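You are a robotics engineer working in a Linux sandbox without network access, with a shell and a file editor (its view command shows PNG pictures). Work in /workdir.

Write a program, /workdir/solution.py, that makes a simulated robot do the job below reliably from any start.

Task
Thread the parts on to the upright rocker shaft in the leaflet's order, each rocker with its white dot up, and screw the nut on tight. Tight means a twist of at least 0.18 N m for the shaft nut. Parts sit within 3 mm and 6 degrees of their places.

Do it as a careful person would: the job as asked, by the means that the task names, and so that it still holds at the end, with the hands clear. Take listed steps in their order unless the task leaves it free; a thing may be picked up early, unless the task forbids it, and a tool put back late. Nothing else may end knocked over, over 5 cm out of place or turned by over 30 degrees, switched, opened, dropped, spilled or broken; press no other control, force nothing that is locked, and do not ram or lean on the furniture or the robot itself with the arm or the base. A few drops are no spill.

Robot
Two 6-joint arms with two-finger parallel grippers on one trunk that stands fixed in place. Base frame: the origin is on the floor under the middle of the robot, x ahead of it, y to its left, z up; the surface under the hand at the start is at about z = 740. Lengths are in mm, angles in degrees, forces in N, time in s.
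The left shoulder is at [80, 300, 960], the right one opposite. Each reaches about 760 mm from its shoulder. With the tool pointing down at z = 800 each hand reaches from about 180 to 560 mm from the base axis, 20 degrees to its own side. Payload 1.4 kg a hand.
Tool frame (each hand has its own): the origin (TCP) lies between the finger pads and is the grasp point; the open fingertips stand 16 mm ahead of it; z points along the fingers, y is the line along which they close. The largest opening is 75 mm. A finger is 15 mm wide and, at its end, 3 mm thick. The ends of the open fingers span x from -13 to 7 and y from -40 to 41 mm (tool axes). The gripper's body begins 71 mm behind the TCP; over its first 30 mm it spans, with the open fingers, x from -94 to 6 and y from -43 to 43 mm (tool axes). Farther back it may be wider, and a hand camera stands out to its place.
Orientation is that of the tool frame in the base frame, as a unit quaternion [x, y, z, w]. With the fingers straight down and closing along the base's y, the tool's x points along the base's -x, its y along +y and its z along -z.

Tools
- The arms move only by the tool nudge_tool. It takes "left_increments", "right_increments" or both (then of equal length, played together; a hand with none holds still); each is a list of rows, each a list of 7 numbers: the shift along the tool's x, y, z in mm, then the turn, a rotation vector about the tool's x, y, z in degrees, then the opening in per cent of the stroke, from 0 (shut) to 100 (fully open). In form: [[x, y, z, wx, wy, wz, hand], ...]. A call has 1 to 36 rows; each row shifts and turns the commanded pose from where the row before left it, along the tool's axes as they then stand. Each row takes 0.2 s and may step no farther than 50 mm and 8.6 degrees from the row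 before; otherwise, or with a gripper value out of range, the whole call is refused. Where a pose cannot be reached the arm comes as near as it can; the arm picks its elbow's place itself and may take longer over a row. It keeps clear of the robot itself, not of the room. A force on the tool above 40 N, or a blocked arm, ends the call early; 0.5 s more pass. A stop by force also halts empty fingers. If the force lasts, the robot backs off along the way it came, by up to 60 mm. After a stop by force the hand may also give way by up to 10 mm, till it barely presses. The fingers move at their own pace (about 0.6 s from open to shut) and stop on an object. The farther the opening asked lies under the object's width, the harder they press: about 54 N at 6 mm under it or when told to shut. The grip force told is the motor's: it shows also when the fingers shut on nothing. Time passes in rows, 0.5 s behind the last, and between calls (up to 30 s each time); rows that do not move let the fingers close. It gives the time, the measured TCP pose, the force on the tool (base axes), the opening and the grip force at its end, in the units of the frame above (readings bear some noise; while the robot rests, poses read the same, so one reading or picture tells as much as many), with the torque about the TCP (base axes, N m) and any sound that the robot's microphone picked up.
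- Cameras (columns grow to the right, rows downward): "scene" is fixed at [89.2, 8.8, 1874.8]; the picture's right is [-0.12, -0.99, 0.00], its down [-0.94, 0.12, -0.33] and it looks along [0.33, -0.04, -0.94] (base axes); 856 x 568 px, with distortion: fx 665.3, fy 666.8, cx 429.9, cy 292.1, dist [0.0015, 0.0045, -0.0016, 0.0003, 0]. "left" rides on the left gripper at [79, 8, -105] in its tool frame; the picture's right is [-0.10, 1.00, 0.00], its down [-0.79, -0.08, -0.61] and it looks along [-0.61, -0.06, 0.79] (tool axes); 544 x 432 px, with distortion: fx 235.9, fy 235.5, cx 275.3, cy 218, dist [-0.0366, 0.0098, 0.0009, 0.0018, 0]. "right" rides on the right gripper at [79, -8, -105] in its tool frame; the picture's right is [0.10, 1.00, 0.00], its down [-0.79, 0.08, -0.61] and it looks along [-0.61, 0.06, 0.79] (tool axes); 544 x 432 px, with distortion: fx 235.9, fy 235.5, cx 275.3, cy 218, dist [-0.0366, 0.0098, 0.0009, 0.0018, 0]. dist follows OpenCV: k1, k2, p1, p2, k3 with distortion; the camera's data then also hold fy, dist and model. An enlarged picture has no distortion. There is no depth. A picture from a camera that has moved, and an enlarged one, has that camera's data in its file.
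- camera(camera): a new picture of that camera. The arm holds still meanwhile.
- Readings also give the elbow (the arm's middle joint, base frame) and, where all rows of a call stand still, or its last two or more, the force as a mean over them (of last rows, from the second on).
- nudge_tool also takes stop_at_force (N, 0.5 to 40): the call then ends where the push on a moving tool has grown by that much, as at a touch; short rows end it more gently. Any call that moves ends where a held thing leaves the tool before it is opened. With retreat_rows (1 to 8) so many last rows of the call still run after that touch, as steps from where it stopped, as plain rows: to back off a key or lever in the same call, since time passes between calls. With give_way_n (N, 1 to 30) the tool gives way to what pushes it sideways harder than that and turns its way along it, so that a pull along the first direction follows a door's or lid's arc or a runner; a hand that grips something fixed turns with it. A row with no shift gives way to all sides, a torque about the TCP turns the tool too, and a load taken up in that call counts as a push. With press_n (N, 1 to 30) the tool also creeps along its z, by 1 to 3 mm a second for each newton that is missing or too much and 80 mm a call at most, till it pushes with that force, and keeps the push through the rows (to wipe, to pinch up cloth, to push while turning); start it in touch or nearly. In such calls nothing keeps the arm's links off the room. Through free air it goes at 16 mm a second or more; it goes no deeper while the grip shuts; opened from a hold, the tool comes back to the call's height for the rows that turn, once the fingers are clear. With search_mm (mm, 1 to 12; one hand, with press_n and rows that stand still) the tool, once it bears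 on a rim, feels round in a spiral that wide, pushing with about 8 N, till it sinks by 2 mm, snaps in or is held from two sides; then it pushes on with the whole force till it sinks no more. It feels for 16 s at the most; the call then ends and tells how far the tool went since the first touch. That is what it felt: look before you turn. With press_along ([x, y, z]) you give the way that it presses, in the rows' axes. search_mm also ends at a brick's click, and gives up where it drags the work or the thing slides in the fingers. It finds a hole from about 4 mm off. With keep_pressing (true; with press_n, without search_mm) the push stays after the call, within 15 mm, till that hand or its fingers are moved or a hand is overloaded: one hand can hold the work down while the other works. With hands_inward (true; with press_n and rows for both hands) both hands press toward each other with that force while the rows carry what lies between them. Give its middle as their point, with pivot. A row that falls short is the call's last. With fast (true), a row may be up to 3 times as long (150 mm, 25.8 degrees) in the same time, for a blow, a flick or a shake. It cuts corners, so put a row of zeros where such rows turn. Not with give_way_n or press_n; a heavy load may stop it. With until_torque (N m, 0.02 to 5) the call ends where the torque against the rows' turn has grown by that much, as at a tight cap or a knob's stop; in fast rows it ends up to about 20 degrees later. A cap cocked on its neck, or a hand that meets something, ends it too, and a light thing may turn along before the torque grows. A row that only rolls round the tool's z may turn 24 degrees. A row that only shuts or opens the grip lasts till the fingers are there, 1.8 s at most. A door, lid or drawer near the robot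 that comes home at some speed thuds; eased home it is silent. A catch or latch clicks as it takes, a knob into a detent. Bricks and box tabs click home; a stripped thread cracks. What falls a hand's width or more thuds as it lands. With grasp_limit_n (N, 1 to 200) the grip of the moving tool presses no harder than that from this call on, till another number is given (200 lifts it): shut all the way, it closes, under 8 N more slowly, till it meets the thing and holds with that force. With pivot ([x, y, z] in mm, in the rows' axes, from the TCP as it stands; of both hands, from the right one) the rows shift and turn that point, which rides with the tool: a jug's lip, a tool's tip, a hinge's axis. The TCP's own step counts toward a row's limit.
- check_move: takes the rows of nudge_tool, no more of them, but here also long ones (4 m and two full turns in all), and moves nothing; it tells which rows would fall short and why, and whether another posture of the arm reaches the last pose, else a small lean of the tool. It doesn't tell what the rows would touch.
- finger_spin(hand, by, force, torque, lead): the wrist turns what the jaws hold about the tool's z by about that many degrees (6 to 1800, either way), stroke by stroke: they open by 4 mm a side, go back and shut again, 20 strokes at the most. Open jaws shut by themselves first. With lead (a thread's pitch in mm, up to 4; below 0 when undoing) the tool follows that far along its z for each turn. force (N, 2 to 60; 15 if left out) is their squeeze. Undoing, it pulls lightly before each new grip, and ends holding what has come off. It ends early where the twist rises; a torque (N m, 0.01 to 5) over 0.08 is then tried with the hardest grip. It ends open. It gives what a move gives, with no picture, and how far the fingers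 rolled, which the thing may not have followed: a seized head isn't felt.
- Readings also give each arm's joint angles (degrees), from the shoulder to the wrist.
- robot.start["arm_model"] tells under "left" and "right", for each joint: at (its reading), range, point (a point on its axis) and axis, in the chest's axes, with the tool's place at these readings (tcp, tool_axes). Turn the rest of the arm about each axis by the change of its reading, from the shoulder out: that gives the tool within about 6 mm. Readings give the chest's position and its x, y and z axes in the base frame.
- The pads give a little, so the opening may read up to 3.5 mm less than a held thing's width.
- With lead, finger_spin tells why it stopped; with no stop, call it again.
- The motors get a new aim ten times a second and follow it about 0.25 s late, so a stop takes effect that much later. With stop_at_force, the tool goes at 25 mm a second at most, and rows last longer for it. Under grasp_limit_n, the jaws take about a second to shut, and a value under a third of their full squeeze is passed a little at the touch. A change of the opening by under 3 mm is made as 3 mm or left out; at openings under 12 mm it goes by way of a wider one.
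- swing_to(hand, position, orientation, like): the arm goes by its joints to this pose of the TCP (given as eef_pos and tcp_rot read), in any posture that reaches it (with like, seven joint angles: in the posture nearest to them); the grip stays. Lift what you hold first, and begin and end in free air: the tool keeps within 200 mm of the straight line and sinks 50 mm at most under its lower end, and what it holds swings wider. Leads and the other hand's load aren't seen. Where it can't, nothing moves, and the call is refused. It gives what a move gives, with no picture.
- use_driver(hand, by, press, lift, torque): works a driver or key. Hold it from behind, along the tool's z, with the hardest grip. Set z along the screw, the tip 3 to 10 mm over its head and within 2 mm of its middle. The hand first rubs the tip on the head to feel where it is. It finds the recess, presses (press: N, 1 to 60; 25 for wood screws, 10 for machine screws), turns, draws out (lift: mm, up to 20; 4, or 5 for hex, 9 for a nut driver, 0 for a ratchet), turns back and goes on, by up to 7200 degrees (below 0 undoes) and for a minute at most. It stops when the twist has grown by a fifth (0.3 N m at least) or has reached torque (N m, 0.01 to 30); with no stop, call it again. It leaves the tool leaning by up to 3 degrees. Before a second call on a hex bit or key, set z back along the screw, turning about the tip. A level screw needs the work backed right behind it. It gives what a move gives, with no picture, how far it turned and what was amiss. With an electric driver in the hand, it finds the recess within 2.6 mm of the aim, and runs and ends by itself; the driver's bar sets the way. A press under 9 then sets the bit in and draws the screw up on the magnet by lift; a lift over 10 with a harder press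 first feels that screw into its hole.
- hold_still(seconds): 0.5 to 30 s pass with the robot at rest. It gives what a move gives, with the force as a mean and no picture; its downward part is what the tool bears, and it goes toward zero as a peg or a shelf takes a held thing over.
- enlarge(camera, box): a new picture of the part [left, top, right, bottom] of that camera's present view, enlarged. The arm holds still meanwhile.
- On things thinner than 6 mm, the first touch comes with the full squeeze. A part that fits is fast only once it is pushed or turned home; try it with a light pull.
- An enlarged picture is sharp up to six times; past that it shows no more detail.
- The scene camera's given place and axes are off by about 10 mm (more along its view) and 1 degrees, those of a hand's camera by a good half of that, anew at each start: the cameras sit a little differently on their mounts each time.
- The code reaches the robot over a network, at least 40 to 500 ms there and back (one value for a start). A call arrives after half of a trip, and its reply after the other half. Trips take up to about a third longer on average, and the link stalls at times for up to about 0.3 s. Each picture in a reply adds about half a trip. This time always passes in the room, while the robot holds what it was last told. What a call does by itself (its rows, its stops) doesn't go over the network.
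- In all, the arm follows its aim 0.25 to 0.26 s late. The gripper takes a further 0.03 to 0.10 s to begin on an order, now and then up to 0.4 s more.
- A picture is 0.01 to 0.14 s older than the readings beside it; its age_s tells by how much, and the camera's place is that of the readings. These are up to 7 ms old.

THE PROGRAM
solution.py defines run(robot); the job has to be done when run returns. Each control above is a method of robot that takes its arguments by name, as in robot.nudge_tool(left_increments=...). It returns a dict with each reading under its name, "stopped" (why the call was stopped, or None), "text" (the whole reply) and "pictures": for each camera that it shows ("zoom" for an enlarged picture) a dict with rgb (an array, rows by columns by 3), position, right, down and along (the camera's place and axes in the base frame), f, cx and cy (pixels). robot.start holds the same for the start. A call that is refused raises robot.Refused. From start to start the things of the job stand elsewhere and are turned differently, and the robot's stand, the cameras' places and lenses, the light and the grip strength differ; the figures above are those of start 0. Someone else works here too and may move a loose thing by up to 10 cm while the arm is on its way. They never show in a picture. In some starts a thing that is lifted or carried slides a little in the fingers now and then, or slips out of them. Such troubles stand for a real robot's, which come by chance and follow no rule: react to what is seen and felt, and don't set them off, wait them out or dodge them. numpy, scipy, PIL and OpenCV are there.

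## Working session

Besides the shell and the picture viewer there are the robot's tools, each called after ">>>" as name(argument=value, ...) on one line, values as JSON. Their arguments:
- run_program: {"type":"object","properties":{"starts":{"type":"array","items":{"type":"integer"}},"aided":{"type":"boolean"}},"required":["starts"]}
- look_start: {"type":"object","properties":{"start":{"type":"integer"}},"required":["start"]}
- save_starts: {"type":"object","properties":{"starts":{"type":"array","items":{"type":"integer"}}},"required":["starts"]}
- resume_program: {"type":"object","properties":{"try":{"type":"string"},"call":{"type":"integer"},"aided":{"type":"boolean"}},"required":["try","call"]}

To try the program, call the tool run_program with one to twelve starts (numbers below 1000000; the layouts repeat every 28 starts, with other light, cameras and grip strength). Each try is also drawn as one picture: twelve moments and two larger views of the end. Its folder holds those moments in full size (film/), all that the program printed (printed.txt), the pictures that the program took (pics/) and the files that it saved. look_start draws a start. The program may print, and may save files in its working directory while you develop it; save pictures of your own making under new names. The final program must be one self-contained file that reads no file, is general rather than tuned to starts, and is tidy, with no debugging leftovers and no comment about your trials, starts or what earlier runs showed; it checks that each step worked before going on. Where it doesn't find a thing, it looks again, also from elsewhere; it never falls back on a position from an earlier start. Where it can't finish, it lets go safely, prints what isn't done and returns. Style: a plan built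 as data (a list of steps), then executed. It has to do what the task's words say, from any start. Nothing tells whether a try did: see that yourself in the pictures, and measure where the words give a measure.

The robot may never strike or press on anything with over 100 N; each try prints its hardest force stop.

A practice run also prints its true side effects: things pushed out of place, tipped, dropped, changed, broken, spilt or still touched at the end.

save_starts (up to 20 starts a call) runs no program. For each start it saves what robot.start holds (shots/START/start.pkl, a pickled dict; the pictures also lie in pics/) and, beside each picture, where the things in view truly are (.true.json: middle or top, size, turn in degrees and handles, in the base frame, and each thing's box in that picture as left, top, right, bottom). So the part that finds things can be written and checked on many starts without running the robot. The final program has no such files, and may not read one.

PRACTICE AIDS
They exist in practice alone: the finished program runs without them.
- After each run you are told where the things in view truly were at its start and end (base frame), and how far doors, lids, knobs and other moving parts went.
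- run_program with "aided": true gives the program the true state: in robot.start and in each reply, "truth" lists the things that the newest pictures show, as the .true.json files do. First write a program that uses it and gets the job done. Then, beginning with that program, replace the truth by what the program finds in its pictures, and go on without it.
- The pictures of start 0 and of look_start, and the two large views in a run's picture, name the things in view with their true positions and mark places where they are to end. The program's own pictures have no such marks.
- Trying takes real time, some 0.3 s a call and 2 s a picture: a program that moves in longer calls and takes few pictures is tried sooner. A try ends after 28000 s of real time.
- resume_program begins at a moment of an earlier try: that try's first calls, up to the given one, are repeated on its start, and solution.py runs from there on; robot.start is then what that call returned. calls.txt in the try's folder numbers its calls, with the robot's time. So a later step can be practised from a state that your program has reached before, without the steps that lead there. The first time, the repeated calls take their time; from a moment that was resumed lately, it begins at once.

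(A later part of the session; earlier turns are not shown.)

View /workdir/view/a.png

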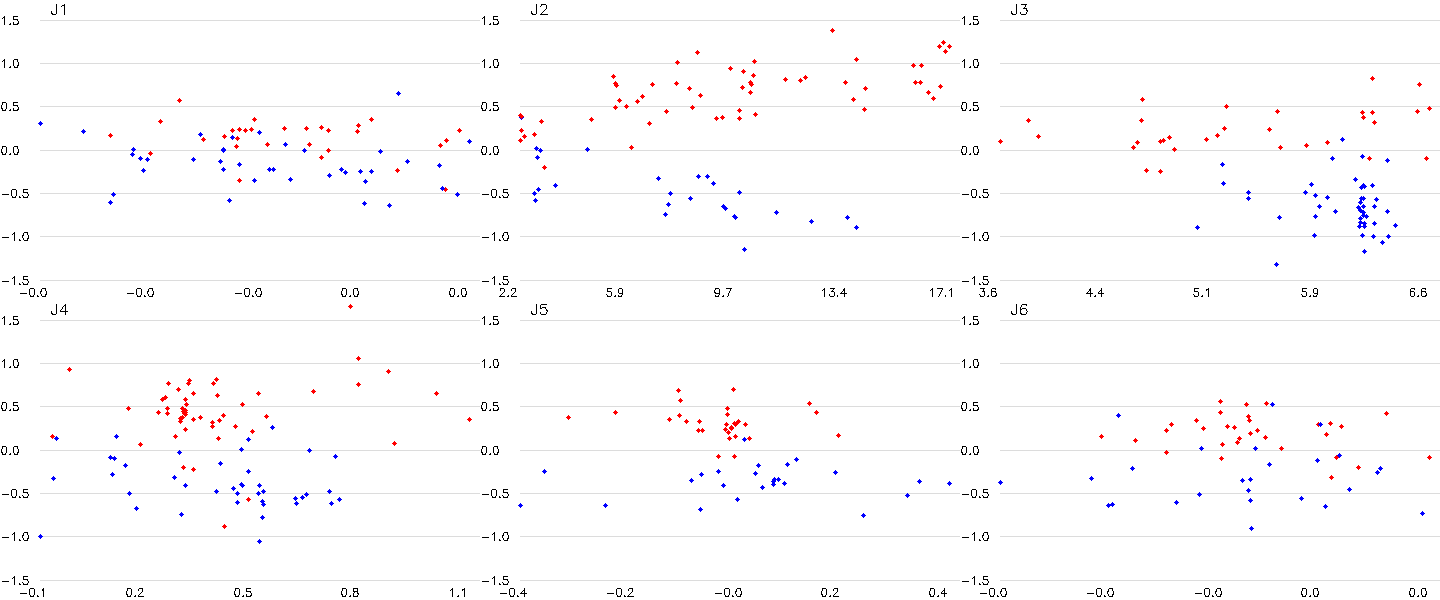

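```bash
cd /workdir && wc -l src/*.py && cat build.sh lg.sh && cat src/a_geom.py src/b_shapes.py src/c_fit.py
```

```text
   81 src/a_geom.py
  160 src/b_shapes.py
  176 src/c_fit.py
   67 src/d_reach.py
   86 src/e_room.py
  246 src/f_arm.py
   93 src/g_chart.py
   99 src/h_kinds.py
  111 src/i_bench.py
  128 src/j_plan.py
  319 src/k_job.py
 1566 total
#!/bin/bash
cd /workdir; if [ "$1" = exp ]; then cat src/[a-y]_*.py dbg.py exp.py > solution.py; elif [ "$1" = dbg ]; then cat src/[a-y]_*.py dbg.py dbg2.py > solution.py; else cat src/[a-y]_*.py > solution.py; fi; python3 -m py_compile solution.py
#!/bin/bash
# compact log: lg.sh RUN from to   (call numbers)
python3 - "$@" <<'PY'
import sys,re,glob
d=glob.glob(f'/workdir/runs/{sys.argv[1]}*')[0]; a,b=(int(x) for x in sys.argv[2:4]); only=len(sys.argv)>4; n=0; out=[]
for l in open(d+'/log.txt'):
    l=l.rstrip(); m=re.match(r'(\d+) ',l)
    if m: n=int(m[1])
    if not a<=n<=b: continue
    if m and (' enlarge ' in l or ' camera ' in l): continue
    l=re.sub(r'\[\s+','[',re.sub(r'\s+',' ',l)).replace(' heard=None','').replace(' stop=None','').replace(' {}','').replace("'grasp_limit_n': ",'N').replace('array','')
    l=re.sub(r' pos\[[^]]*\]','',l).replace(', ',' ').replace('. ',' ').replace('.]',']')
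    if l.startswith(' >'):
        if not only: out[-1]+=l
    elif not(only and m and 'stop=' not in l and 'heard' not in l): out.append(l[:200] if not only else f'{n} '+l[:170])
print('\n'.join(out))
PY
import functools
import itertools
from collections import namedtuple

import cv2
import numpy as np
from scipy import ndimage
from scipy.optimize import least_squares
from scipy.spatial import ConvexHull, cKDTree
from scipy.spatial.transform import Rotation

UP = np.array([0.0, 0.0, 1.0])


# ---------------------------------------------------------------- poses

def turn(vector):
    """Rotation matrix of a rotation vector in degrees."""
    return cv2.Rodrigues(np.radians(np.asarray(vector, float)))[0]


def turn_vector(matrix):
    return Rotation.from_matrix(matrix[:3, :3]).as_rotvec(degrees=True)


def pose(place=(0, 0, 0), axes=np.eye(3)):
    result = np.eye(4)
    result[:3, :3], result[:3, 3] = axes, place
    return result


def level(place, yaw=0.0):
    return pose(place, turn([0, 0, yaw]))


def inverse(frame):
    return pose(-frame[:3, :3].T @ frame[:3, 3], frame[:3, :3].T)


def carry(frame, points):
    return np.asarray(points, float) @ frame[:3, :3].T + frame[:3, 3]


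def moved(frame, shift=(0, 0, 0), spin=(0, 0, 0)):
    """The frame shifted, and turned about its own origin, both in the outer axes."""
    return pose(frame[:3, 3] + shift, turn(spin) @ frame[:3, :3])


def swung(frame, centre, spin):
    """The frame turned about a centre."""
    return pose(centre, turn(spin)) @ pose(-centre) @ frame


def difference(frame, origin):
    """The shift and turn that take the origin to the frame."""
    return np.r_[frame[:3, 3] - origin[:3, 3], turn_vector(frame @ inverse(origin))]


def spread(*deviations):
    return np.diag(np.maximum(deviations, 1e-2) ** 2)


def yaw_of(frame):
    return np.degrees(np.arctan2(frame[1, 0], frame[0, 0]))


def tilt_of(frame):
    return np.degrees(np.arccos(np.clip(frame[2, 2], -1, 1)))


def wrap(angle):
    return (angle + 180.0) % 360.0 - 180.0


def unit(vectors):
    return vectors / (np.linalg.norm(vectors, axis=-1, keepdims=True) + 1e-12)


def norm(vectors):
    return np.linalg.norm(vectors, axis=-1)


# ---------------------------------------------------------------- shapes

def line_points(a, b, pitch):
    count = max(1, int(round(norm(b - a) / pitch)))
    share = (np.arange(count)[:, None] + 0.5) / count
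    return a + share * (b - a), np.tile(unit(b - a), (count, 1))


def ring_points(radius, height, pitch):
    angle = np.linspace(0, 2 * np.pi, max(10, int(2 * np.pi * radius / pitch)), endpoint=False)
    c, s = np.cos(angle), np.sin(angle)
    return np.c_[radius * c, radius * s, np.full_like(c, height)], np.c_[-s, c, 0 * c]


class Turned:
    """A solid of revolution about its z; outer and inner are lists of (radius, height)."""

    def __init__(self, outer, inner=None, frame=np.eye(4), rims=None):
        self.outer = np.array(outer, float)
        self.inner = None if inner is None else np.array(inner, float)
        self.frame = frame
        self.rims = list(outer) + list(inner or []) if rims is None else rims

    def edges(self, eye, pitch):
        found = [ring_points(r, h, pitch) for r, h in self.rims]
        away, bearing = np.hypot(eye[0], eye[1]), np.arctan2(eye[1], eye[0])
        for (r0, h0), (r1, h1) in zip(self.outer, self.outer[1:]):
            cosine = (r0 + (r1 - r0) / (h1 - h0) * (eye[2] - h0)) / (away + 1e-9)
            if abs(cosine) < 1 and h1 - h0 > 1.5:
                for angle in bearing + np.arccos(cosine) * np.array([1, -1]):
                    c, s = np.cos(angle), np.sin(angle)
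                    found.append(line_points(np.array([r0 * c, r0 * s, h0]), np.array([r1 * c, r1 * s, h1]), pitch))
        return found

    def holds(self, points):
        radius, height = np.hypot(points[..., 0], points[..., 1]), points[..., 2]
        inside = (height > self.outer[0, 1] + 0.05) & (height < self.outer[-1, 1] - 0.05)
        inside &= radius < np.interp(height, self.outer[:, 1], self.outer[:, 0]) - 0.1
        if self.inner is not None:
            inside &= radius > np.interp(height, self.inner[:, 1], self.inner[:, 0]) + 0.1
        return inside


class Block:
    """The convex hull of some corners."""

    def __init__(self, corners, frame=np.eye(4), drawn=True):
        self.corners, self.frame = np.array(corners, float), frame
        hull = ConvexHull(self.corners)
        self.planes = np.unique(hull.equations.round(5), axis=0)
        self.creases = [self.corners[np.delete(hull.simplices[i], k)]
                        for i, others in enumerate(hull.neighbors) for k, j in enumerate(others)
                        if drawn and i < j and hull.equations[i, :3] @ hull.equations[j, :3] < 0.95]

    def edges(self, eye, pitch):
        return [line_points(a, b, pitch) for a, b in self.creases if norm(b - a) > 2.5]

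    def holds(self, points):
        return (points @ self.planes[:, :3].T + self.planes[:, 3]).max(-1) < -0.05


class Spot:
    """A painted circle in its xy plane."""

    def __init__(self, radius, frame):
        self.radius, self.frame = radius, frame

    def edges(self, eye, pitch):
        return [ring_points(self.radius, 0.0, pitch)]

    def holds(self, points):
        return np.zeros(points.shape[:-1], bool)


def prism(outline, low, high, **options):
    return Block([(x, y, z) for x, y in outline for z in (low, high)], **options)


def bevelled(half, bevel, frame):
    """A box with all its edges bevelled."""
    return Block([sign * (np.array(half) - bevel * (1 - np.eye(3)[axis]))
                  for sign in np.array(list(itertools.product((1, -1), repeat=3))) for axis in range(3)], frame)


def bush(radius, height, bevel, lead, rims=None):
    return Turned([(radius - bevel, 0), (radius, bevel), (radius, height - bevel), (radius - bevel, height)],
                  [(7.4 + lead, 0), (7.4, lead), (7.4, height - lead), (7.4 + lead, height)], rims=rims)


def rocker(nose):
    across = pose((-27, 0, 7), turn([-90, 0, 0]))
    return [bush(12.5, 14, 0.5, 1.0, [(12.5, 0.5), (12.5, 13.5), (7.4, 13), (7.4, 1), (8.5, 14), (9.7, 14)]),
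            prism([(8, 7.7), (nose + 2.2, 5), (nose + 2.2, -2.1), (8, -7.8)], 2, 12),
            prism([(-8, 8), (-27, 3.6), (-27, -3.6), (-8, -8)], 2, 12),
            Turned([(5.3, 0.55), (5.3, 13.45)], frame=pose((nose, -0.5, 0))),
            Spot(3.6, pose((12 + nose * 0.22, 0.4, 12.05))),
            Turned([(6.1, -5.4), (6.1, 5.4)], frame=across),
            Turned([(4.9, 5.4), (4.9, 10)], frame=across, rims=[(4.9, 10)]),
            Turned([(2.8, -12.4), (2.8, 13.3)], frame=across)]


def pedestal():
    holes = [Spot(3.35, pose((x, y, 9), turn([90, 0, 0]))) for x in (-18, 18) for y in (-23.9, -32.1)]
    return [bush(13.6, 18, 0.6, 1.0, [(13.6, 0.6), (13, 18), (13.6, 17.4), (7.4, 1), (7.4, 17), (8.4, 18)]),
            prism([(9, -10), (12, -24), (-12, -24), (-9, -10)], 0, 18),
            bevelled((24, 4, 9), 1.0, pose((0, -28, 9)))] + holes


def spring():
    return [Turned([(10.65, 0.4), (10.65, 19.5)], [(7.5, 0.4), (7.5, 19.5)])]


def collar():
    return [Turned([(12.9, 0.2), (12.9, 7.8)], [(7.5, 0.2), (7.5, 7.8)])]


def nut():
    return [Turned([(10.25, 0), (10.25, 4), (14.3, 4.05), (14.3, 12.7), (13.6, 14)], [(5.4, 0), (5.4, 13.5)],
                   rims=[(10.25, 0), (14.3, 4.05), (13.6, 14), (5.4, 13.5), (5.4, 0)])]


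SEAT, SHOULDER, TIP = 30.0, 213.7, 230.7


def plate():
    bolts = [Turned([(5.8, 10.3), (5.8, 15.7), (2.8, 15.8), (2.8, 18.5)], frame=pose((x, y, 0)),
                    rims=[(5.8, 10.3), (5.8, 15.7), (2.8, 18.5)]) for x in (-38.9, 38.9) for y in (-28.9, 28.9)]
    slab = Block([(x * (49.8 - inset), y * (39.8 - inset), z) for x in (1, -1) for y in (1, -1)
                  for inset, z in ((0, 0.5), (0, 7.5), (2.5, 10.3))])
    return [slab, Turned([(16.85, 10.3), (16.85, 23.5)]), Turned([(11.7, 23.5), (11.7, 29.6)])] + bolts


def shaft(start=SEAT):
    return [Turned([(6.92, start), (6.92, SHOULDER), (4.7, SHOULDER + 2.4), (4.7, TIP - 2.5), (3.7, TIP)],
                   rims=[(6.92, SHOULDER), (3.7, TIP)])]


def placed(shape, frame):
    """The solids of a shape as (solid, frame) pairs."""
    return [(solid, frame @ solid.frame) for solid in shape]


def outline(solids, eye, pitch, screens=()):
    """Points and tangents on those edges of the solids that can be seen from the eye."""
    points, tangents = [], []
    for solid, frame in solids:
        for p, t in solid.edges(carry(inverse(frame), eye), pitch):
            points.append(carry(frame, p))
            tangents.append(t @ frame[:3, :3].T)
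    points, tangents = np.vstack(points), np.vstack(tangents)
    steps = np.r_[0.4, 0.8, 1.4, 2.2, 3.2, np.arange(4.5, 30, 2), np.arange(32, 90, 5)]
    for solid, frame in list(solids) + list(screens):
        back = inverse(frame)
        start = carry(back, points)
        way = unit(carry(back, eye) - start)
        seen = ~solid.holds(start[:, None] + steps[:, None] * way[:, None]).any(1)
        points, tangents = points[seen], tangents[seen]
    return points, tangents


# ---------------------------------------------------------------- fitting shapes to pictures

Fit = namedtuple("Fit", "frame quality doubt")     # quality: the share of the outline that lies on edges


class Picture:
    """A picture without distortion, and the pose of its camera."""

    def __init__(self, shot, frame=None):
        self.rgb = np.ascontiguousarray(shot["rgb"])
        self.f, self.middle = shot["f"], np.array([shot["cx"], shot["cy"]], float)
        if shot.get("dist") is not None:
            given = np.array([[self.f, 0, shot["cx"]], [0, shot.get("fy", self.f), shot["cy"]], [0, 0, 1]])
            square = given.copy()
            square[1, 1] = self.f
            maps = cv2.initUndistortRectifyMap(given, np.array(shot["dist"], float), None, square,
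                                               self.rgb.shape[1::-1], cv2.CV_32FC1)
            self.rgb = cv2.remap(self.rgb, *maps, cv2.INTER_CUBIC, borderMode=cv2.BORDER_REPLICATE)
        self.frame = camera_pose(shot) if frame is None else frame
        self.size = np.array(self.rgb.shape[1::-1])
        self.hidden = np.zeros(self.rgb.shape[:2], np.uint8)
        self._slopes = {}

    def project(self, points):
        local = carry(inverse(self.frame), points)
        return self.f * local[..., :2] / np.maximum(local[..., 2:], 1.0) + self.middle

    def shows(self, pixels, border=2):
        cells = np.clip(pixels, 0, self.size - 1).astype(int)
        inside = ((pixels >= border) & (pixels <= self.size - 1 - border)).all(-1)
        return inside & (self.hidden[cells[..., 1], cells[..., 0]] == 0)

    def hide(self, corners):
        """Leaves out what lies behind the convex hull of these corners."""
        pixels = np.clip(self.project(corners), -20000, 20000).astype(np.int32)
        cv2.fillConvexPoly(self.hidden, cv2.convexHull(pixels), 1)

    def scale(self, point):
        """Pixels to the millimetre at a point."""
        return self.f / max(carry(inverse(self.frame), point)[2], 20.0)

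    def normals(self, points, tangents):
        pixels = self.project(points)
        along = unit(self.project(points + 0.1 * tangents) - pixels)
        return pixels, np.c_[-along[:, 1], along[:, 0]]

    def slopes(self, blur, shrink=1):
        """The colour structure tensor (xx, xy, yy), relative to the local brightness."""
        if (blur, shrink) not in self._slopes:
            image = cv2.GaussianBlur(self.rgb.astype(np.float32), (0, 0), blur * shrink)[::shrink, ::shrink]
            light = cv2.GaussianBlur(image.mean(2), (0, 0), 6)[..., None] + 15
            gx, gy = (cv2.Scharr(image, -1, dx, 1 - dx) / (32 * light) for dx in (1, 0))
            self._slopes[blur, shrink] = np.dstack([(gx * gx).sum(2), (gx * gy).sum(2), (gy * gy).sum(2)])
        return self._slopes[blur, shrink]

    def grain(self, blur, shrink=1):
        """Edge directions as doubled angles, of length one where an edge is distinct."""
        xx, xy, yy = self.slopes(blur, shrink).transpose(2, 0, 1)
        floor = 3 * np.median(xx + yy) + 0.012 ** 2
        return np.dstack([xx - yy, 2 * xy]) / (xx + yy + floor)[..., None]


def camera_pose(shot):
    axes = np.array([shot["right"], shot["down"], shot["along"]], float).T
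    return pose(shot["position"], Rotation.from_matrix(axes).as_matrix())


def sample(image, pixels):
    flat = pixels.reshape(-1, 1, 2).astype(np.float32)
    parts = [cv2.remap(image, flat[i:i + 30000], None, cv2.INTER_LINEAR) for i in range(0, len(flat), 30000)]
    return np.concatenate(parts).reshape(pixels.shape[:-1] + image.shape[2:])


def doubled(normals):
    return np.c_[normals[:, 0] ** 2 - normals[:, 1] ** 2, 2 * normals[:, 0] * normals[:, 1]].astype(np.float32)


def search(picture, solids, guesses, reach, screens=(), detail=2.0, pitch=1.5, keep=1):
    """Slides each guessed pose up to reach mm across the picture; gives the best (score, pose) pairs."""
    eye = picture.frame[:3, 3]
    scale = picture.scale(guesses[0][:3, 3])
    shrink = max(1, int(round(scale / detail)))
    span = int(np.ceil(reach * scale / shrink))
    field = picture.grain(0.8, shrink) * (picture.hidden[::shrink, ::shrink, None] == 0)
    field = np.pad(field, ((2 * span + 1,) * 2,) * 2 + ((0, 0),))
    limit = np.array(field.shape[1::-1]) - 2 * span - 1
    results, known = [], {}
    for guess in guesses:
        key = tuple((carry(inverse(guess), eye) / norm(eye - guess[:3, 3]) * 6).round())
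        if key not in known:
            known[key] = outline(solids, carry(inverse(guess), eye), pitch,
                                 [(s, inverse(guess) @ f) for s, f in screens])
        points, tangents = known[key]
        pixels, normals = picture.normals(carry(guess, points), tangents @ guess[:3, :3].T)
        corners = np.round(pixels / shrink).astype(int) + span + 1
        usable = ((corners >= 0) & (corners <= limit)).all(1)
        total = np.zeros((2 * span + 1,) * 2, np.float32)
        for (u, v), weight in zip(corners[usable], doubled(normals)[usable]):
            total += field[v:v + 2 * span + 1, u:u + 2 * span + 1] @ weight
        v, u = np.unravel_index(total.argmax(), total.shape)
        shift = np.array([u - span, v - span, 0]) * shrink / picture.scale(guess[:3, 3])
        count = max(picture.shows(pixels).sum(), 0.5 * len(points), 1)
        results.append((total.max() / count, moved(guess, picture.frame[:3, :3] @ shift)))
    return sorted(results, key=lambda result: -result[0])[:keep]


def nearest_edges(picture, pixels, normals, reach):
    """For each pixel the offset along its normal to the likeliest edge, and how distinct that is."""
    offsets = np.arange(-reach - 0.5, reach + 0.6, 0.5)
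    tensor = sample(picture.slopes(0.8), pixels[:, None] + offsets[:, None] * normals[:, None])
    nx, ny = normals[:, :1], normals[:, 1:]
    across = np.maximum(tensor[..., 0] * nx * nx + 2 * tensor[..., 1] * nx * ny + tensor[..., 2] * ny * ny, 0)
    whole = tensor[..., 0] + tensor[..., 2]
    strength = np.sqrt(across)
    distinct = np.clip(2 * across - whole, 0, None) / (whole + 0.03 ** 2)
    peak = (strength[:, 1:-1] >= strength[:, :-2]) & (strength[:, 1:-1] > strength[:, 2:])
    merit = peak * distinct[:, 1:-1] * strength[:, 1:-1] ** 0.3 * np.exp(-(offsets[1:-1] / reach) ** 2 * 1.5)
    best, rows = merit.argmax(1) + 1, np.arange(len(pixels))
    window = np.clip(best[:, None] + np.arange(-2, 3), 0, len(offsets) - 1)
    mass = np.clip(strength[rows[:, None], window] - 0.6 * strength[rows, best, None], 0, None) + 1e-9
    return (mass * offsets[window]).sum(1) / mass.sum(1), distinct[rows, best] * (merit.max(1) > 0)


def least_doubt(picture, frame):
    """What one picture leaves open however sharp it is; that is most along the line of sight."""
    sight = 0.008 * np.r_[frame[:3, 3] - picture.frame[:3, 3], 0, 0, 0]
    return spread(0.25, 0.25, 0.25, 0.3, 0.3, 0.3) + np.outer(sight, sight)


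def refine(pictures, solids, start, doubt, screens=(), prior=None, pitch=1.0, reaches=(5, 4, 3, 2.5, 2, 2, 2)):
    """Draws a pose on to the edges in the pictures; doubt is the prior's covariance (3 shifts, 3 turns)."""
    frame, prior = start, start if prior is None else prior
    stiffness = np.linalg.inv(doubt)
    for number, reach in enumerate(reaches):
        if number in (0, 3):
            seen = [outline(solids, carry(inverse(frame), p.frame[:3, 3]), pitch,
                            [(s, inverse(frame) @ f) for s, f in screens]) for p in pictures]
        matrix = stiffness.copy()
        pull = stiffness @ difference(prior, frame)
        hits = count = 0
        for picture, (points, tangents) in zip(pictures, seen):
            points = carry(frame, points)
            pixels, normals = picture.normals(points, tangents @ frame[:3, :3].T)
            inside = picture.shows(pixels, reach + 1)
            if not inside.any():
                continue
            points, pixels, normals = points[inside], pixels[inside], normals[inside]
            offset, distinct = nearest_edges(picture, pixels, normals, reach)
            local = carry(inverse(picture.frame), points)
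            rate = np.c_[normals, -(normals * local[:, :2]).sum(1) / local[:, 2]] * picture.f / local[:, 2:]
            rate = rate @ picture.frame[:3, :3].T
            rate = np.c_[rate, np.radians(np.cross(points - frame[:3, 3], rate))]
            weight = distinct / (1 + (offset / (0.4 * reach)) ** 2) / 2.0 ** 2
            known = (rate.T * weight) @ rate
            soften = np.linalg.inv(np.eye(6) + known @ least_doubt(picture, frame))
            matrix += soften @ known
            pull += soften @ (rate.T * weight) @ offset
            hits += (np.minimum(2 * distinct, 1) * (np.abs(offset) < 1.3)).sum()
            count += len(offset)
        step = np.linalg.solve(matrix, pull)
        frame = moved(frame, step[:3], step[3:])
    return Fit(frame, hits / max(count, 30), np.linalg.inv(matrix))



def locate(picture, solids, prior, doubt, screens=(), tries=24, pitch=1.0):
    """The best fit of a thing that is expected near the prior pose."""
    draws = np.random.default_rng(0).multivariate_normal(np.zeros(6), doubt, tries)
    draws[0] = 0
    view = unit(prior[:3, 3] - picture.frame[:3, 3])
    guesses = [moved(prior, view * (draw[:3] @ view), draw[3:]) for draw in draws]
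    reach = 2 + 3 * np.sqrt(np.linalg.eigvalsh(doubt[:3, :3]).max())
    starts = [frame for _, frame in search(picture, solids, guesses, reach, screens, pitch=1.5 * pitch, keep=3)]
    return max((refine([picture], solids, start, doubt, screens, prior, pitch) for start in starts),
               key=lambda fit: fit.quality)
```

```bash
cd /workdir && cat src/d_reach.py src/e_room.py src/f_arm.py
```

```text
# ---------------------------------------------------------------- reach

SIDES = {"left": 1, "right": -1}
UPPER_ARM, FOREARM, WRIST_DROP = 264.0, 252.3, 74.0
WRIST = np.array([-43.9, 0.0, -166.2])
PAD = np.array([1.2, 0.0, 12.0])
JOINT_LOW = np.array([-140, -80, 32, -82, 12, -112])
JOINT_HIGH = np.array([140, 110, 165, 82, 168, 112])


def foot_of(side):
    """Where an arm's first axis meets the height of the shoulders."""
    return np.array([60.0, 300.0 * side, 960.0])


def hand_pose(place, heading, lean):
    """Poses of a hand whose fingers point down and, by the lean, out along the heading."""
    place = np.asarray(place, float)
    heading, lean, _ = np.broadcast_arrays(np.radians(heading), np.radians(lean), place[..., 0])
    ahead = np.stack([np.cos(heading), np.sin(heading), 0 * heading], -1)
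    c, s = np.cos(lean)[..., None], np.sin(lean)[..., None]
    result = np.tile(np.eye(4), heading.shape + (1, 1))
    result[..., :3, 0], result[..., :3, 1] = -c * ahead - s * UP, np.cross(UP, ahead)
    result[..., :3, 2], result[..., :3, 3] = s * ahead - c * UP, place
    return result


def grip_pose(point, heading, lean):
    """Poses of a hand that has a point between the ends of its fingers."""
    poses = hand_pose(point, heading, lean)
    poses[..., :3, 3] -= poses[..., :3, :3] @ PAD
    return poses


def posture(side, poses):
    """For tool poses: the six joint angles, and a point on and the direction of each joint's axis."""
    x, z = poses[..., :3, 0], poses[..., :3, 2]
    foot = foot_of(side) + 0 * z
    wrist = poses[..., :3, 3] + poses[..., :3, :3] @ WRIST
    out = unit((wrist - foot) * [1, 1, 0])
    across = np.cross(UP, out)
    tilt_axis = unit(np.cross(z, across))
    knuckle, shoulder = wrist + WRIST_DROP * np.cross(tilt_axis, across), foot + 20 * out

    def dot(a, b):
        return (a * b).sum(-1)

    def slope(vector):
        return np.arctan2(vector[..., 2], dot(vector, out))

    span = norm(knuckle - shoulder)
    upper, lower = (np.arccos(np.clip((a * a + span ** 2 - b * b) / (2 * a * span), -1, 1))
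                    for a, b in ((UPPER_ARM, FOREARM), (FOREARM, UPPER_ARM)))
    rise, fall = slope(knuckle - shoulder) + upper, slope(knuckle - shoulder) - lower
    elbow = shoulder + UPPER_ARM * (np.cos(rise)[..., None] * out + np.sin(rise)[..., None] * UP)
    angles = np.degrees(np.stack([-side * np.arctan2(out[..., 1], out[..., 0]), -rise, rise - fall,
                                  fall - slope(tilt_axis), side * np.arcsin(dot(z, across)),
                                  side * np.arctan2(dot(x, np.cross(z, tilt_axis)), -dot(x, tilt_axis))], -1))
    return (angles + [0, 90, 13.75, 76.2, 90, 0], np.stack([foot, shoulder, elbow, knuckle, wrist, wrist], -2),
            np.stack([UP + 0 * z, across, across, across, tilt_axis, z], -2))


def freedom(angles):
    """Degrees left to the nearest end of a joint's working range."""
    return np.minimum(angles - JOINT_LOW, JOINT_HIGH - angles).min(-1)


# ---------------------------------------------------------------- keeping clear

TABLE, LINK_RADIUS = 740.0, 48.0
FINGER_EDGE = np.array([[5.6, 25.7, -56], [5.2, 7.6, -11.7], [5.2, 2.6, 16], [4.5, 0.1, 15.5], [-5.7, 0, 15.6],
                        [-18.6, 0.1, 1.3], [-48.6, 2.1, -32.1]])


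def box(low, high):
    return Block(list(itertools.product(*zip(low, high))), drawn=False)


@functools.lru_cache(None)
def fingers(opening):
    tip = [(5.2, 0, 16), (5.2, 2.6, 16), (-5.7, 0, 16), (-5.7, 2.6, 16)]
    waist = [(x, y, -11.7) for x in (5.2, -30.5) for y in (0, 7.6)]
    root = [(x, y, -58) for x in (5.6, -90) for y in (0, 25.7)]
    return [Block((np.array(corners) + [0, opening / 2, 0]) * [1, sign, 1], drawn=False)
            for sign in (1, -1) for corners in (tip + waist, waist + root)]


PALM = box((-94, -43, -101), (6, 43, -58))
HAND_BODY = [PALM, box((-78, -34, -200), (-10, 34, -100)), box((6, -22, -120), (93, 22, -90))]


def gap_to(block, points):
    return (points @ block.planes[:, :3].T + block.planes[:, 3]).max(-1)


class Room:
    """What the hands keep clear of: the bench top, balls (x, y, z, radius) and blocks."""

    def __init__(self, balls, blocks):
        self.balls, self.blocks = np.vstack(balls), blocks
        self.tree = cKDTree(self.balls[:, :3])

    def gap(self, balls):
        return (norm(balls[:, None, :3] - self.balls[:, :3]) - balls[:, 3:] - self.balls[:, 3]).min()

    def clearance(self, side, poses, opening, load=()):
        """For each pose of the hand the least gap between the arm, with its load, and the room."""
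        joints = posture(side, poses)[1]
        links = joints[:, 2:3] + np.linspace(0, 1, 7)[:, None] * (joints[:, 3:4] - joints[:, 2:3])
        links = np.concatenate([links, joints[:, 4:5]], 1)
        distance, nearest = self.tree.query(links)
        gaps = [(distance - self.balls[nearest, 3]).min(1) - LINK_RADIUS]
        gaps += [gap_to(block, links).min(1) - LINK_RADIUS for block in self.blocks]
        middles = poses[:, :3, 3] - 75 * poses[:, :3, 2]
        pairs = cKDTree(middles).sparse_distance_matrix(self.tree, 165, output_type="ndarray")
        which, balls = pairs["i"], self.balls[pairs["j"]]
        local = np.einsum("ni,nij->nj", balls[:, :3] - poses[which, :3, 3], poses[which, :3, :3])
        for hulls, allowance in ((fingers(round(opening)), 14), (HAND_BODY + list(load), 0)):
            for hull in hulls:
                corners = np.einsum("nij,mj->nmi", poses[:, :3, :3], hull.corners) + poses[:, None, :3, 3]
                gaps += [gap_to(block, corners).min(1) for block in self.blocks]
                gaps.append(corners[..., 2].min(1) - TABLE + allowance)
                np.minimum.at(gaps[0], which, gap_to(hull, local) - balls[:, 3])
        return np.min(gaps, 0)


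def to_polar(side, frame):
    """A pose as distance, bearing and height from the arm's foot, and heading, lean and roll from that bearing."""
    x, y, z = frame[:3, 3] - foot_of(side)
    bearing = np.degrees(np.arctan2(y, x))
    heading, pitch, roll = Rotation.from_matrix(frame[:3, :3] * [-1, 1, -1]).as_euler("ZYX", degrees=True)
    return np.array([np.hypot(x, y), bearing, z, wrap(heading - bearing), -pitch, roll])


def from_polar(side, values):
    distance, bearing, z, heading, lean, roll = np.atleast_2d(values).T
    result = np.tile(np.eye(4), (len(z), 1, 1))
    result[:, :3, 3] = foot_of(side) + np.c_[distance * np.cos(np.radians(bearing)),
                                             distance * np.sin(np.radians(bearing)), z]
    axes = Rotation.from_euler("ZYX", np.c_[heading + bearing, -lean, roll], degrees=True).as_matrix()
    result[:, :3, :3] = axes * [-1, 1, -1]
    return result


def sweep(side, stops, pitch):
    """Poses along a way through polar stops, so close that no part of the hand goes much over pitch mm."""
    values = [np.array(stops[:1])]
    for a, b in zip(stops, stops[1:]):
        length = norm((b - a) * [1, np.radians(max(a[0], b[0])), 1, 3.5, 3.5, 3.5])
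        values.append(np.linspace(a, b, int(length / pitch) + 2)[1:])
    return from_polar(side, np.vstack(values))


# ---------------------------------------------------------------- arms

class Trouble(Exception):
    """A step did not go as it should."""


class Wire:
    """An open line of edges."""

    frame = np.eye(4)

    def __init__(self, corners):
        self.corners = corners

    def edges(self, eye, pitch):
        return [line_points(a, b, pitch) for a, b in zip(self.corners, self.corners[1:])]

    def holds(self, points):
        return np.zeros(points.shape[:-1], bool)


def error_rates(side, poses):
    """How the hand's true pose depends on errors of the joints, the arm's stand and the tool, and on sag."""
    _, points, axes = posture(side, poses)
    tcp, tool = poses[..., None, :3, 3], np.swapaxes(poses[..., :3, :3], -1, -2)
    stand = np.eye(3) + 0 * tool

    def turns(about, through):
        return np.concatenate([np.radians(np.cross(about, tcp - through)), about], -1)

    def shifts(along):
        return np.concatenate([along, 0 * along], -1)

    levers = ((points[..., 4:5, :] - points[..., 1:4, :]) * np.cross(axes[..., 1:4, :], UP)).sum(-1) / 300
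    sag = turns(axes, points)[..., 1:4, :] * (levers - [0.9, 0.6, 0.1])[..., None]
    return np.swapaxes(np.concatenate([turns(axes, points), sag, shifts(tool), turns(tool, tcp), shifts(stand),
                                       turns(stand[..., :2, :], points[..., :1, :])], -2), -1, -2)


ERROR_DOUBT = spread(1.5, 1.5, 1.5, 2.5, 2, 2, 0.6, 0.6, 1.5, 3, 2, 3, 0.6, 0.6, 0.6, 16, 14, 5, 0.8, 0.8)
LOCAL_DOUBT = spread(1.0, 1.0, 0.8, 0.2, 0.2, 0.2)
FRICTION = np.array([0.18, 0.53, 0.42, 0.35, 0.32, 0.2])     # degrees by which each joint trails its aim


class Arm:
    """One arm with its camera. It learns from its pictures how far its readings are off, and moves in true poses."""

    def __init__(self, robot, name):
        self.robot, self.name, self.side = robot, name, SIDES[name]
        self.error, self.doubt = np.zeros(len(ERROR_DOUBT)), ERROR_DOUBT.copy()
        self.take(robot.start)
        self.aim, self.grip = self.reading.copy(), 100.0
        self.load = None      # the part in the hand, with its pose in the tool's frame
        self.lens = robot.start["pictures"][name]
        self.told_mount = inverse(self.reading) @ camera_pose(self.lens)
        self.mount, self.mount_quality = self.told_mount, 0.2

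    def take(self, reply):
        self.reply = reply
        self.reading = pose(reply[self.name + "_eef_pos"],
                            Rotation.from_quat(reply[self.name + "_tcp_rot"]).as_matrix())
        self.opening, self.force = reply[self.name + "_opening"], np.array(reply[self.name + "_contact_force"])
        if reply["stopped"]:
            self.aim = self.reading.copy()

    def offset(self, poses, readings, sign):
        twist = sign * error_rates(self.side, readings) @ self.error
        result = poses.copy()
        result[..., :3, 3] += twist[..., :3]
        result[..., :3, :3] = Rotation.from_rotvec(twist[..., 3:], degrees=True).as_matrix() @ poses[..., :3, :3]
        return result

    @property
    def pose(self):
        return self.offset(self.reading, self.reading, 1)

    def readings_for(self, poses):
        return self.offset(poses, self.offset(poses, poses, -1), -1)

    def freedom(self, poses):
        readings = self.readings_for(poses)
        readings[..., 2, 3] += 5
        return freedom(posture(self.side, readings)[0])

    # -- moving

    def send(self, rows, **options):
        for first in range(0, len(rows), 36):
            self.take(self.robot.nudge_tool(**{self.name + "_increments": rows[first:first + 36]}, **options))
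            if self.reply["stopped"]:
                return False
        return True

    def rows_to(self, aim, step):
        change = difference(aim, self.aim)
        count = int(max(norm(change[:3]) / step, norm(change[3:]) / min(step / 2, 8))) + 1
        rows = []
        for _ in range(count):
            back = self.aim[:3, :3].T
            rows.append([*(back @ change[:3] / count).tolist(), *(back @ change[3:] / count).tolist(), self.grip])
            self.aim = moved(self.aim, change[:3] / count, change[3:] / count)
        return rows

    def rest(self, count=1):
        return [[0.0] * 6 + [self.grip]] * count

    def leading(self, reading, way):
        """The aim that brings the hand to a reading while its joints move this way."""
        signs = np.array([-self.side, 1, 1, 1, self.side, -self.side])
        lead = error_rates(self.side, reading)[:, :6] @ (signs * FRICTION * np.tanh(way / 0.2))
        return moved(reading, lead[:3], lead[3:])

    def follow(self, poses, step=40.0, free=True, **options):
        """Goes through true poses; False after a stop. A free move also shows where the robot's own aim lies."""
        readings = self.readings_for(np.array(poses))
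        ways = np.diff(posture(self.side, np.array([self.reading, *readings]))[0], axis=0)
        rows = [row for reading, way in zip(readings, ways) for row in self.rows_to(self.leading(reading, way), step)]
        if not self.send(rows + self.rest(), **options):
            return False
        if free:
            miss = difference(readings[-1], self.reading)
            lead = np.diff(posture(self.side, np.array([self.reading, self.aim]))[0], axis=0)
            trust = 1.0 if (np.abs(lead) > FRICTION + 0.7).any() else 0.1
            self.aim = moved(self.aim, -trust * miss[:3], -trust * miss[3:])
        return True

    def move(self, poses, step=40.0, **options):
        if not self.follow(poses, step, **options):
            raise Trouble(f"the {self.name} hand was stopped: {self.reply['stopped']}")

    def miss(self, target):
        return difference(target, self.pose)

    def settle(self, target, within=1.2, tries=4, **options):
        for _ in range(tries):
            if norm(self.miss(target)[:3]) < within and norm(self.miss(target)[3:]) < 0.7 * within:
                break
            self.move([target], 10.0, **options)

    def open_to(self, width, **options):
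        self.grip = float(np.clip(width / 0.75, 0, 100))
        self.send(self.rest(), **options)

    def route(self, target, room):
        """Poses along a free way to the target, or None."""
        load = [Block(self.load.corners, drawn=False)] if self.load else []
        ends = np.array([to_polar(self.side, self.pose), to_polar(self.side, target)])
        opening = max(self.opening, 0.75 * self.grip)
        end_poses = from_polar(self.side, ends)
        end_gaps, least_freedom = room.clearance(self.side, end_poses, opening, load), self.freedom(end_poses).min()

        def free(stops, pitch):
            poses = sweep(self.side, stops, pitch)
            if self.freedom(poses).min() < min(least_freedom - 3, 0):
                return False
            away = norm(poses[:, None, :3, 3] - end_poses[:, :3, 3])
            needed = np.minimum((end_gaps - 2 + 0.2 * away).min(1), 22)
            return (room.clearance(self.side, poses, opening, load) >= needed).all()

        rng = np.random.default_rng(0)
        ways = [list(ends)]
        for _ in range(400):
            stops = ends + np.c_[-rng.uniform(0, 1, 2) ** 2 * 260, rng.normal(0, 8, 2), np.zeros((2, 4))]
            stops[:, 2] = np.maximum(rng.uniform(-150, 120) + rng.normal(0, 15, 2), ends[:, 2] - 30)
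            stops[:, 3:] += rng.uniform(0, 1, (2, 1)) ** 2 * ([0, 30, 0] - stops[:, 3:])
            ways.append([ends[0], *stops, ends[1]])
        ways.sort(key=lambda stops: norm(np.diff(stops, axis=0) * [1, 7, 1, 2, 2, 2]).sum())
        return next((sweep(self.side, stops, 28.0) for stops in ways if free(stops, 45.0) and free(stops, 10.0)), None)

    def travel(self, target, room):
        way = self.route(target, room)
        if way is None:
            raise Trouble(f"there is no free way for the {self.name} hand")
        self.move(way[1:])

    # -- looking

    def picture(self, points, margin=12.0):
        """An enlarged picture of the surroundings of some points."""
        whole = Picture(dict(self.lens, dist=None), self.pose @ self.mount)
        shot = zoom(self.robot, self.name, whole, points, margin, 4.0)
        self.reading = camera_pose(shot) @ inverse(self.told_mount)
        return Picture(shot, self.pose @ self.mount)

    def hand_solids(self):
        return placed(fingers(round(self.opening)) + [PALM], self.pose)

    def view(self, corners, doubt):
        """A picture, with the hand left out, of where a thing with these corners may be."""
        doubt = doubt + self.doubt_at(np.mean(corners, 0))
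        picture = self.picture(corners, 8 + 2 * np.sqrt(np.trace(doubt[:3, :3])))
        for hull, frame in self.hand_solids():
            picture.hide(carry(frame, hull.corners))
        return picture

    def find(self, picture, solids, expected, doubt, least, screens=(), tries=24):
        """Fits a thing near where it is expected, and learns from that; gives its pose, or None."""
        doubt = doubt + self.doubt_at(expected[:3, 3])
        fit = locate(picture, solids, expected, doubt, screens, tries)
        if fit.quality < least:
            return None
        surprise = difference(fit.frame, expected)
        if surprise @ np.linalg.solve(doubt, surprise) > 40:
            return fit.frame
        seen = self.learn(fit, expected, doubt)
        picture.frame = self.pose @ self.mount
        return seen

    def calibrate_camera(self):
        """Finds from the outline of the open fingers where the camera sits on the hand."""
        shot = self.robot.enlarge(camera=self.name, box=[160, 150, 390, 330])["pictures"]["zoom"]
        picture = Picture(shot, self.told_mount)
        edges = placed([Wire((FINGER_EDGE + [0, self.opening / 2, 0]) * [1, sign, 1]) for sign in (1, -1)], np.eye(4))
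        (_, start), = search(picture, edges, [pose(self.told_mount[:3, 2] * d) for d in range(-30, 31, 2)], 20)
        fit = refine([picture], edges, start, spread(9, 6, 9, 0.4, 0.4, 0.4), prior=np.eye(4))
        if fit.quality > self.mount_quality:
            self.mount, self.mount_quality = inverse(fit.frame) @ self.told_mount, fit.quality

    def rates_at(self, place):
        """How a thing at this place seems to move as the errors change."""
        rates = -error_rates(self.side, self.reading)
        rates[:3] += np.radians(np.cross(rates[3:].T, place - self.pose[:3, 3])).T
        return rates

    def doubt_at(self, place):
        rates = self.rates_at(place)
        return rates @ self.doubt @ rates.T + LOCAL_DOUBT

    def learn(self, fit, expected, doubt):
        """Corrects the errors from where a thing was seen; gives its pose as it seems after that."""
        in_hand = inverse(self.pose) @ fit.frame
        gain = self.doubt @ self.rates_at(expected[:3, 3]).T @ np.linalg.inv(doubt)
        self.error = self.error + gain @ difference(fit.frame, expected)
        self.doubt = self.doubt - gain @ (doubt - fit.doubt) @ gain.T
        return self.pose @ in_hand


def zoom(robot, camera, whole, points, margin, most):
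    pixels = whole.project(points)
    half = (np.ptp(pixels, axis=0) / 2 + margin * whole.scale(np.mean(points, 0))) / whole.size
    half = np.clip(half.max(), 0.5 / most, 0.5) * whole.size
    middle = np.clip((pixels.min(0) + pixels.max(0)) / 2, half, whole.size - half)
    corners = np.r_[middle - half, middle + half].round().astype(int).tolist()
    return robot.enlarge(camera=camera, box=corners)["pictures"]["zoom"]
```

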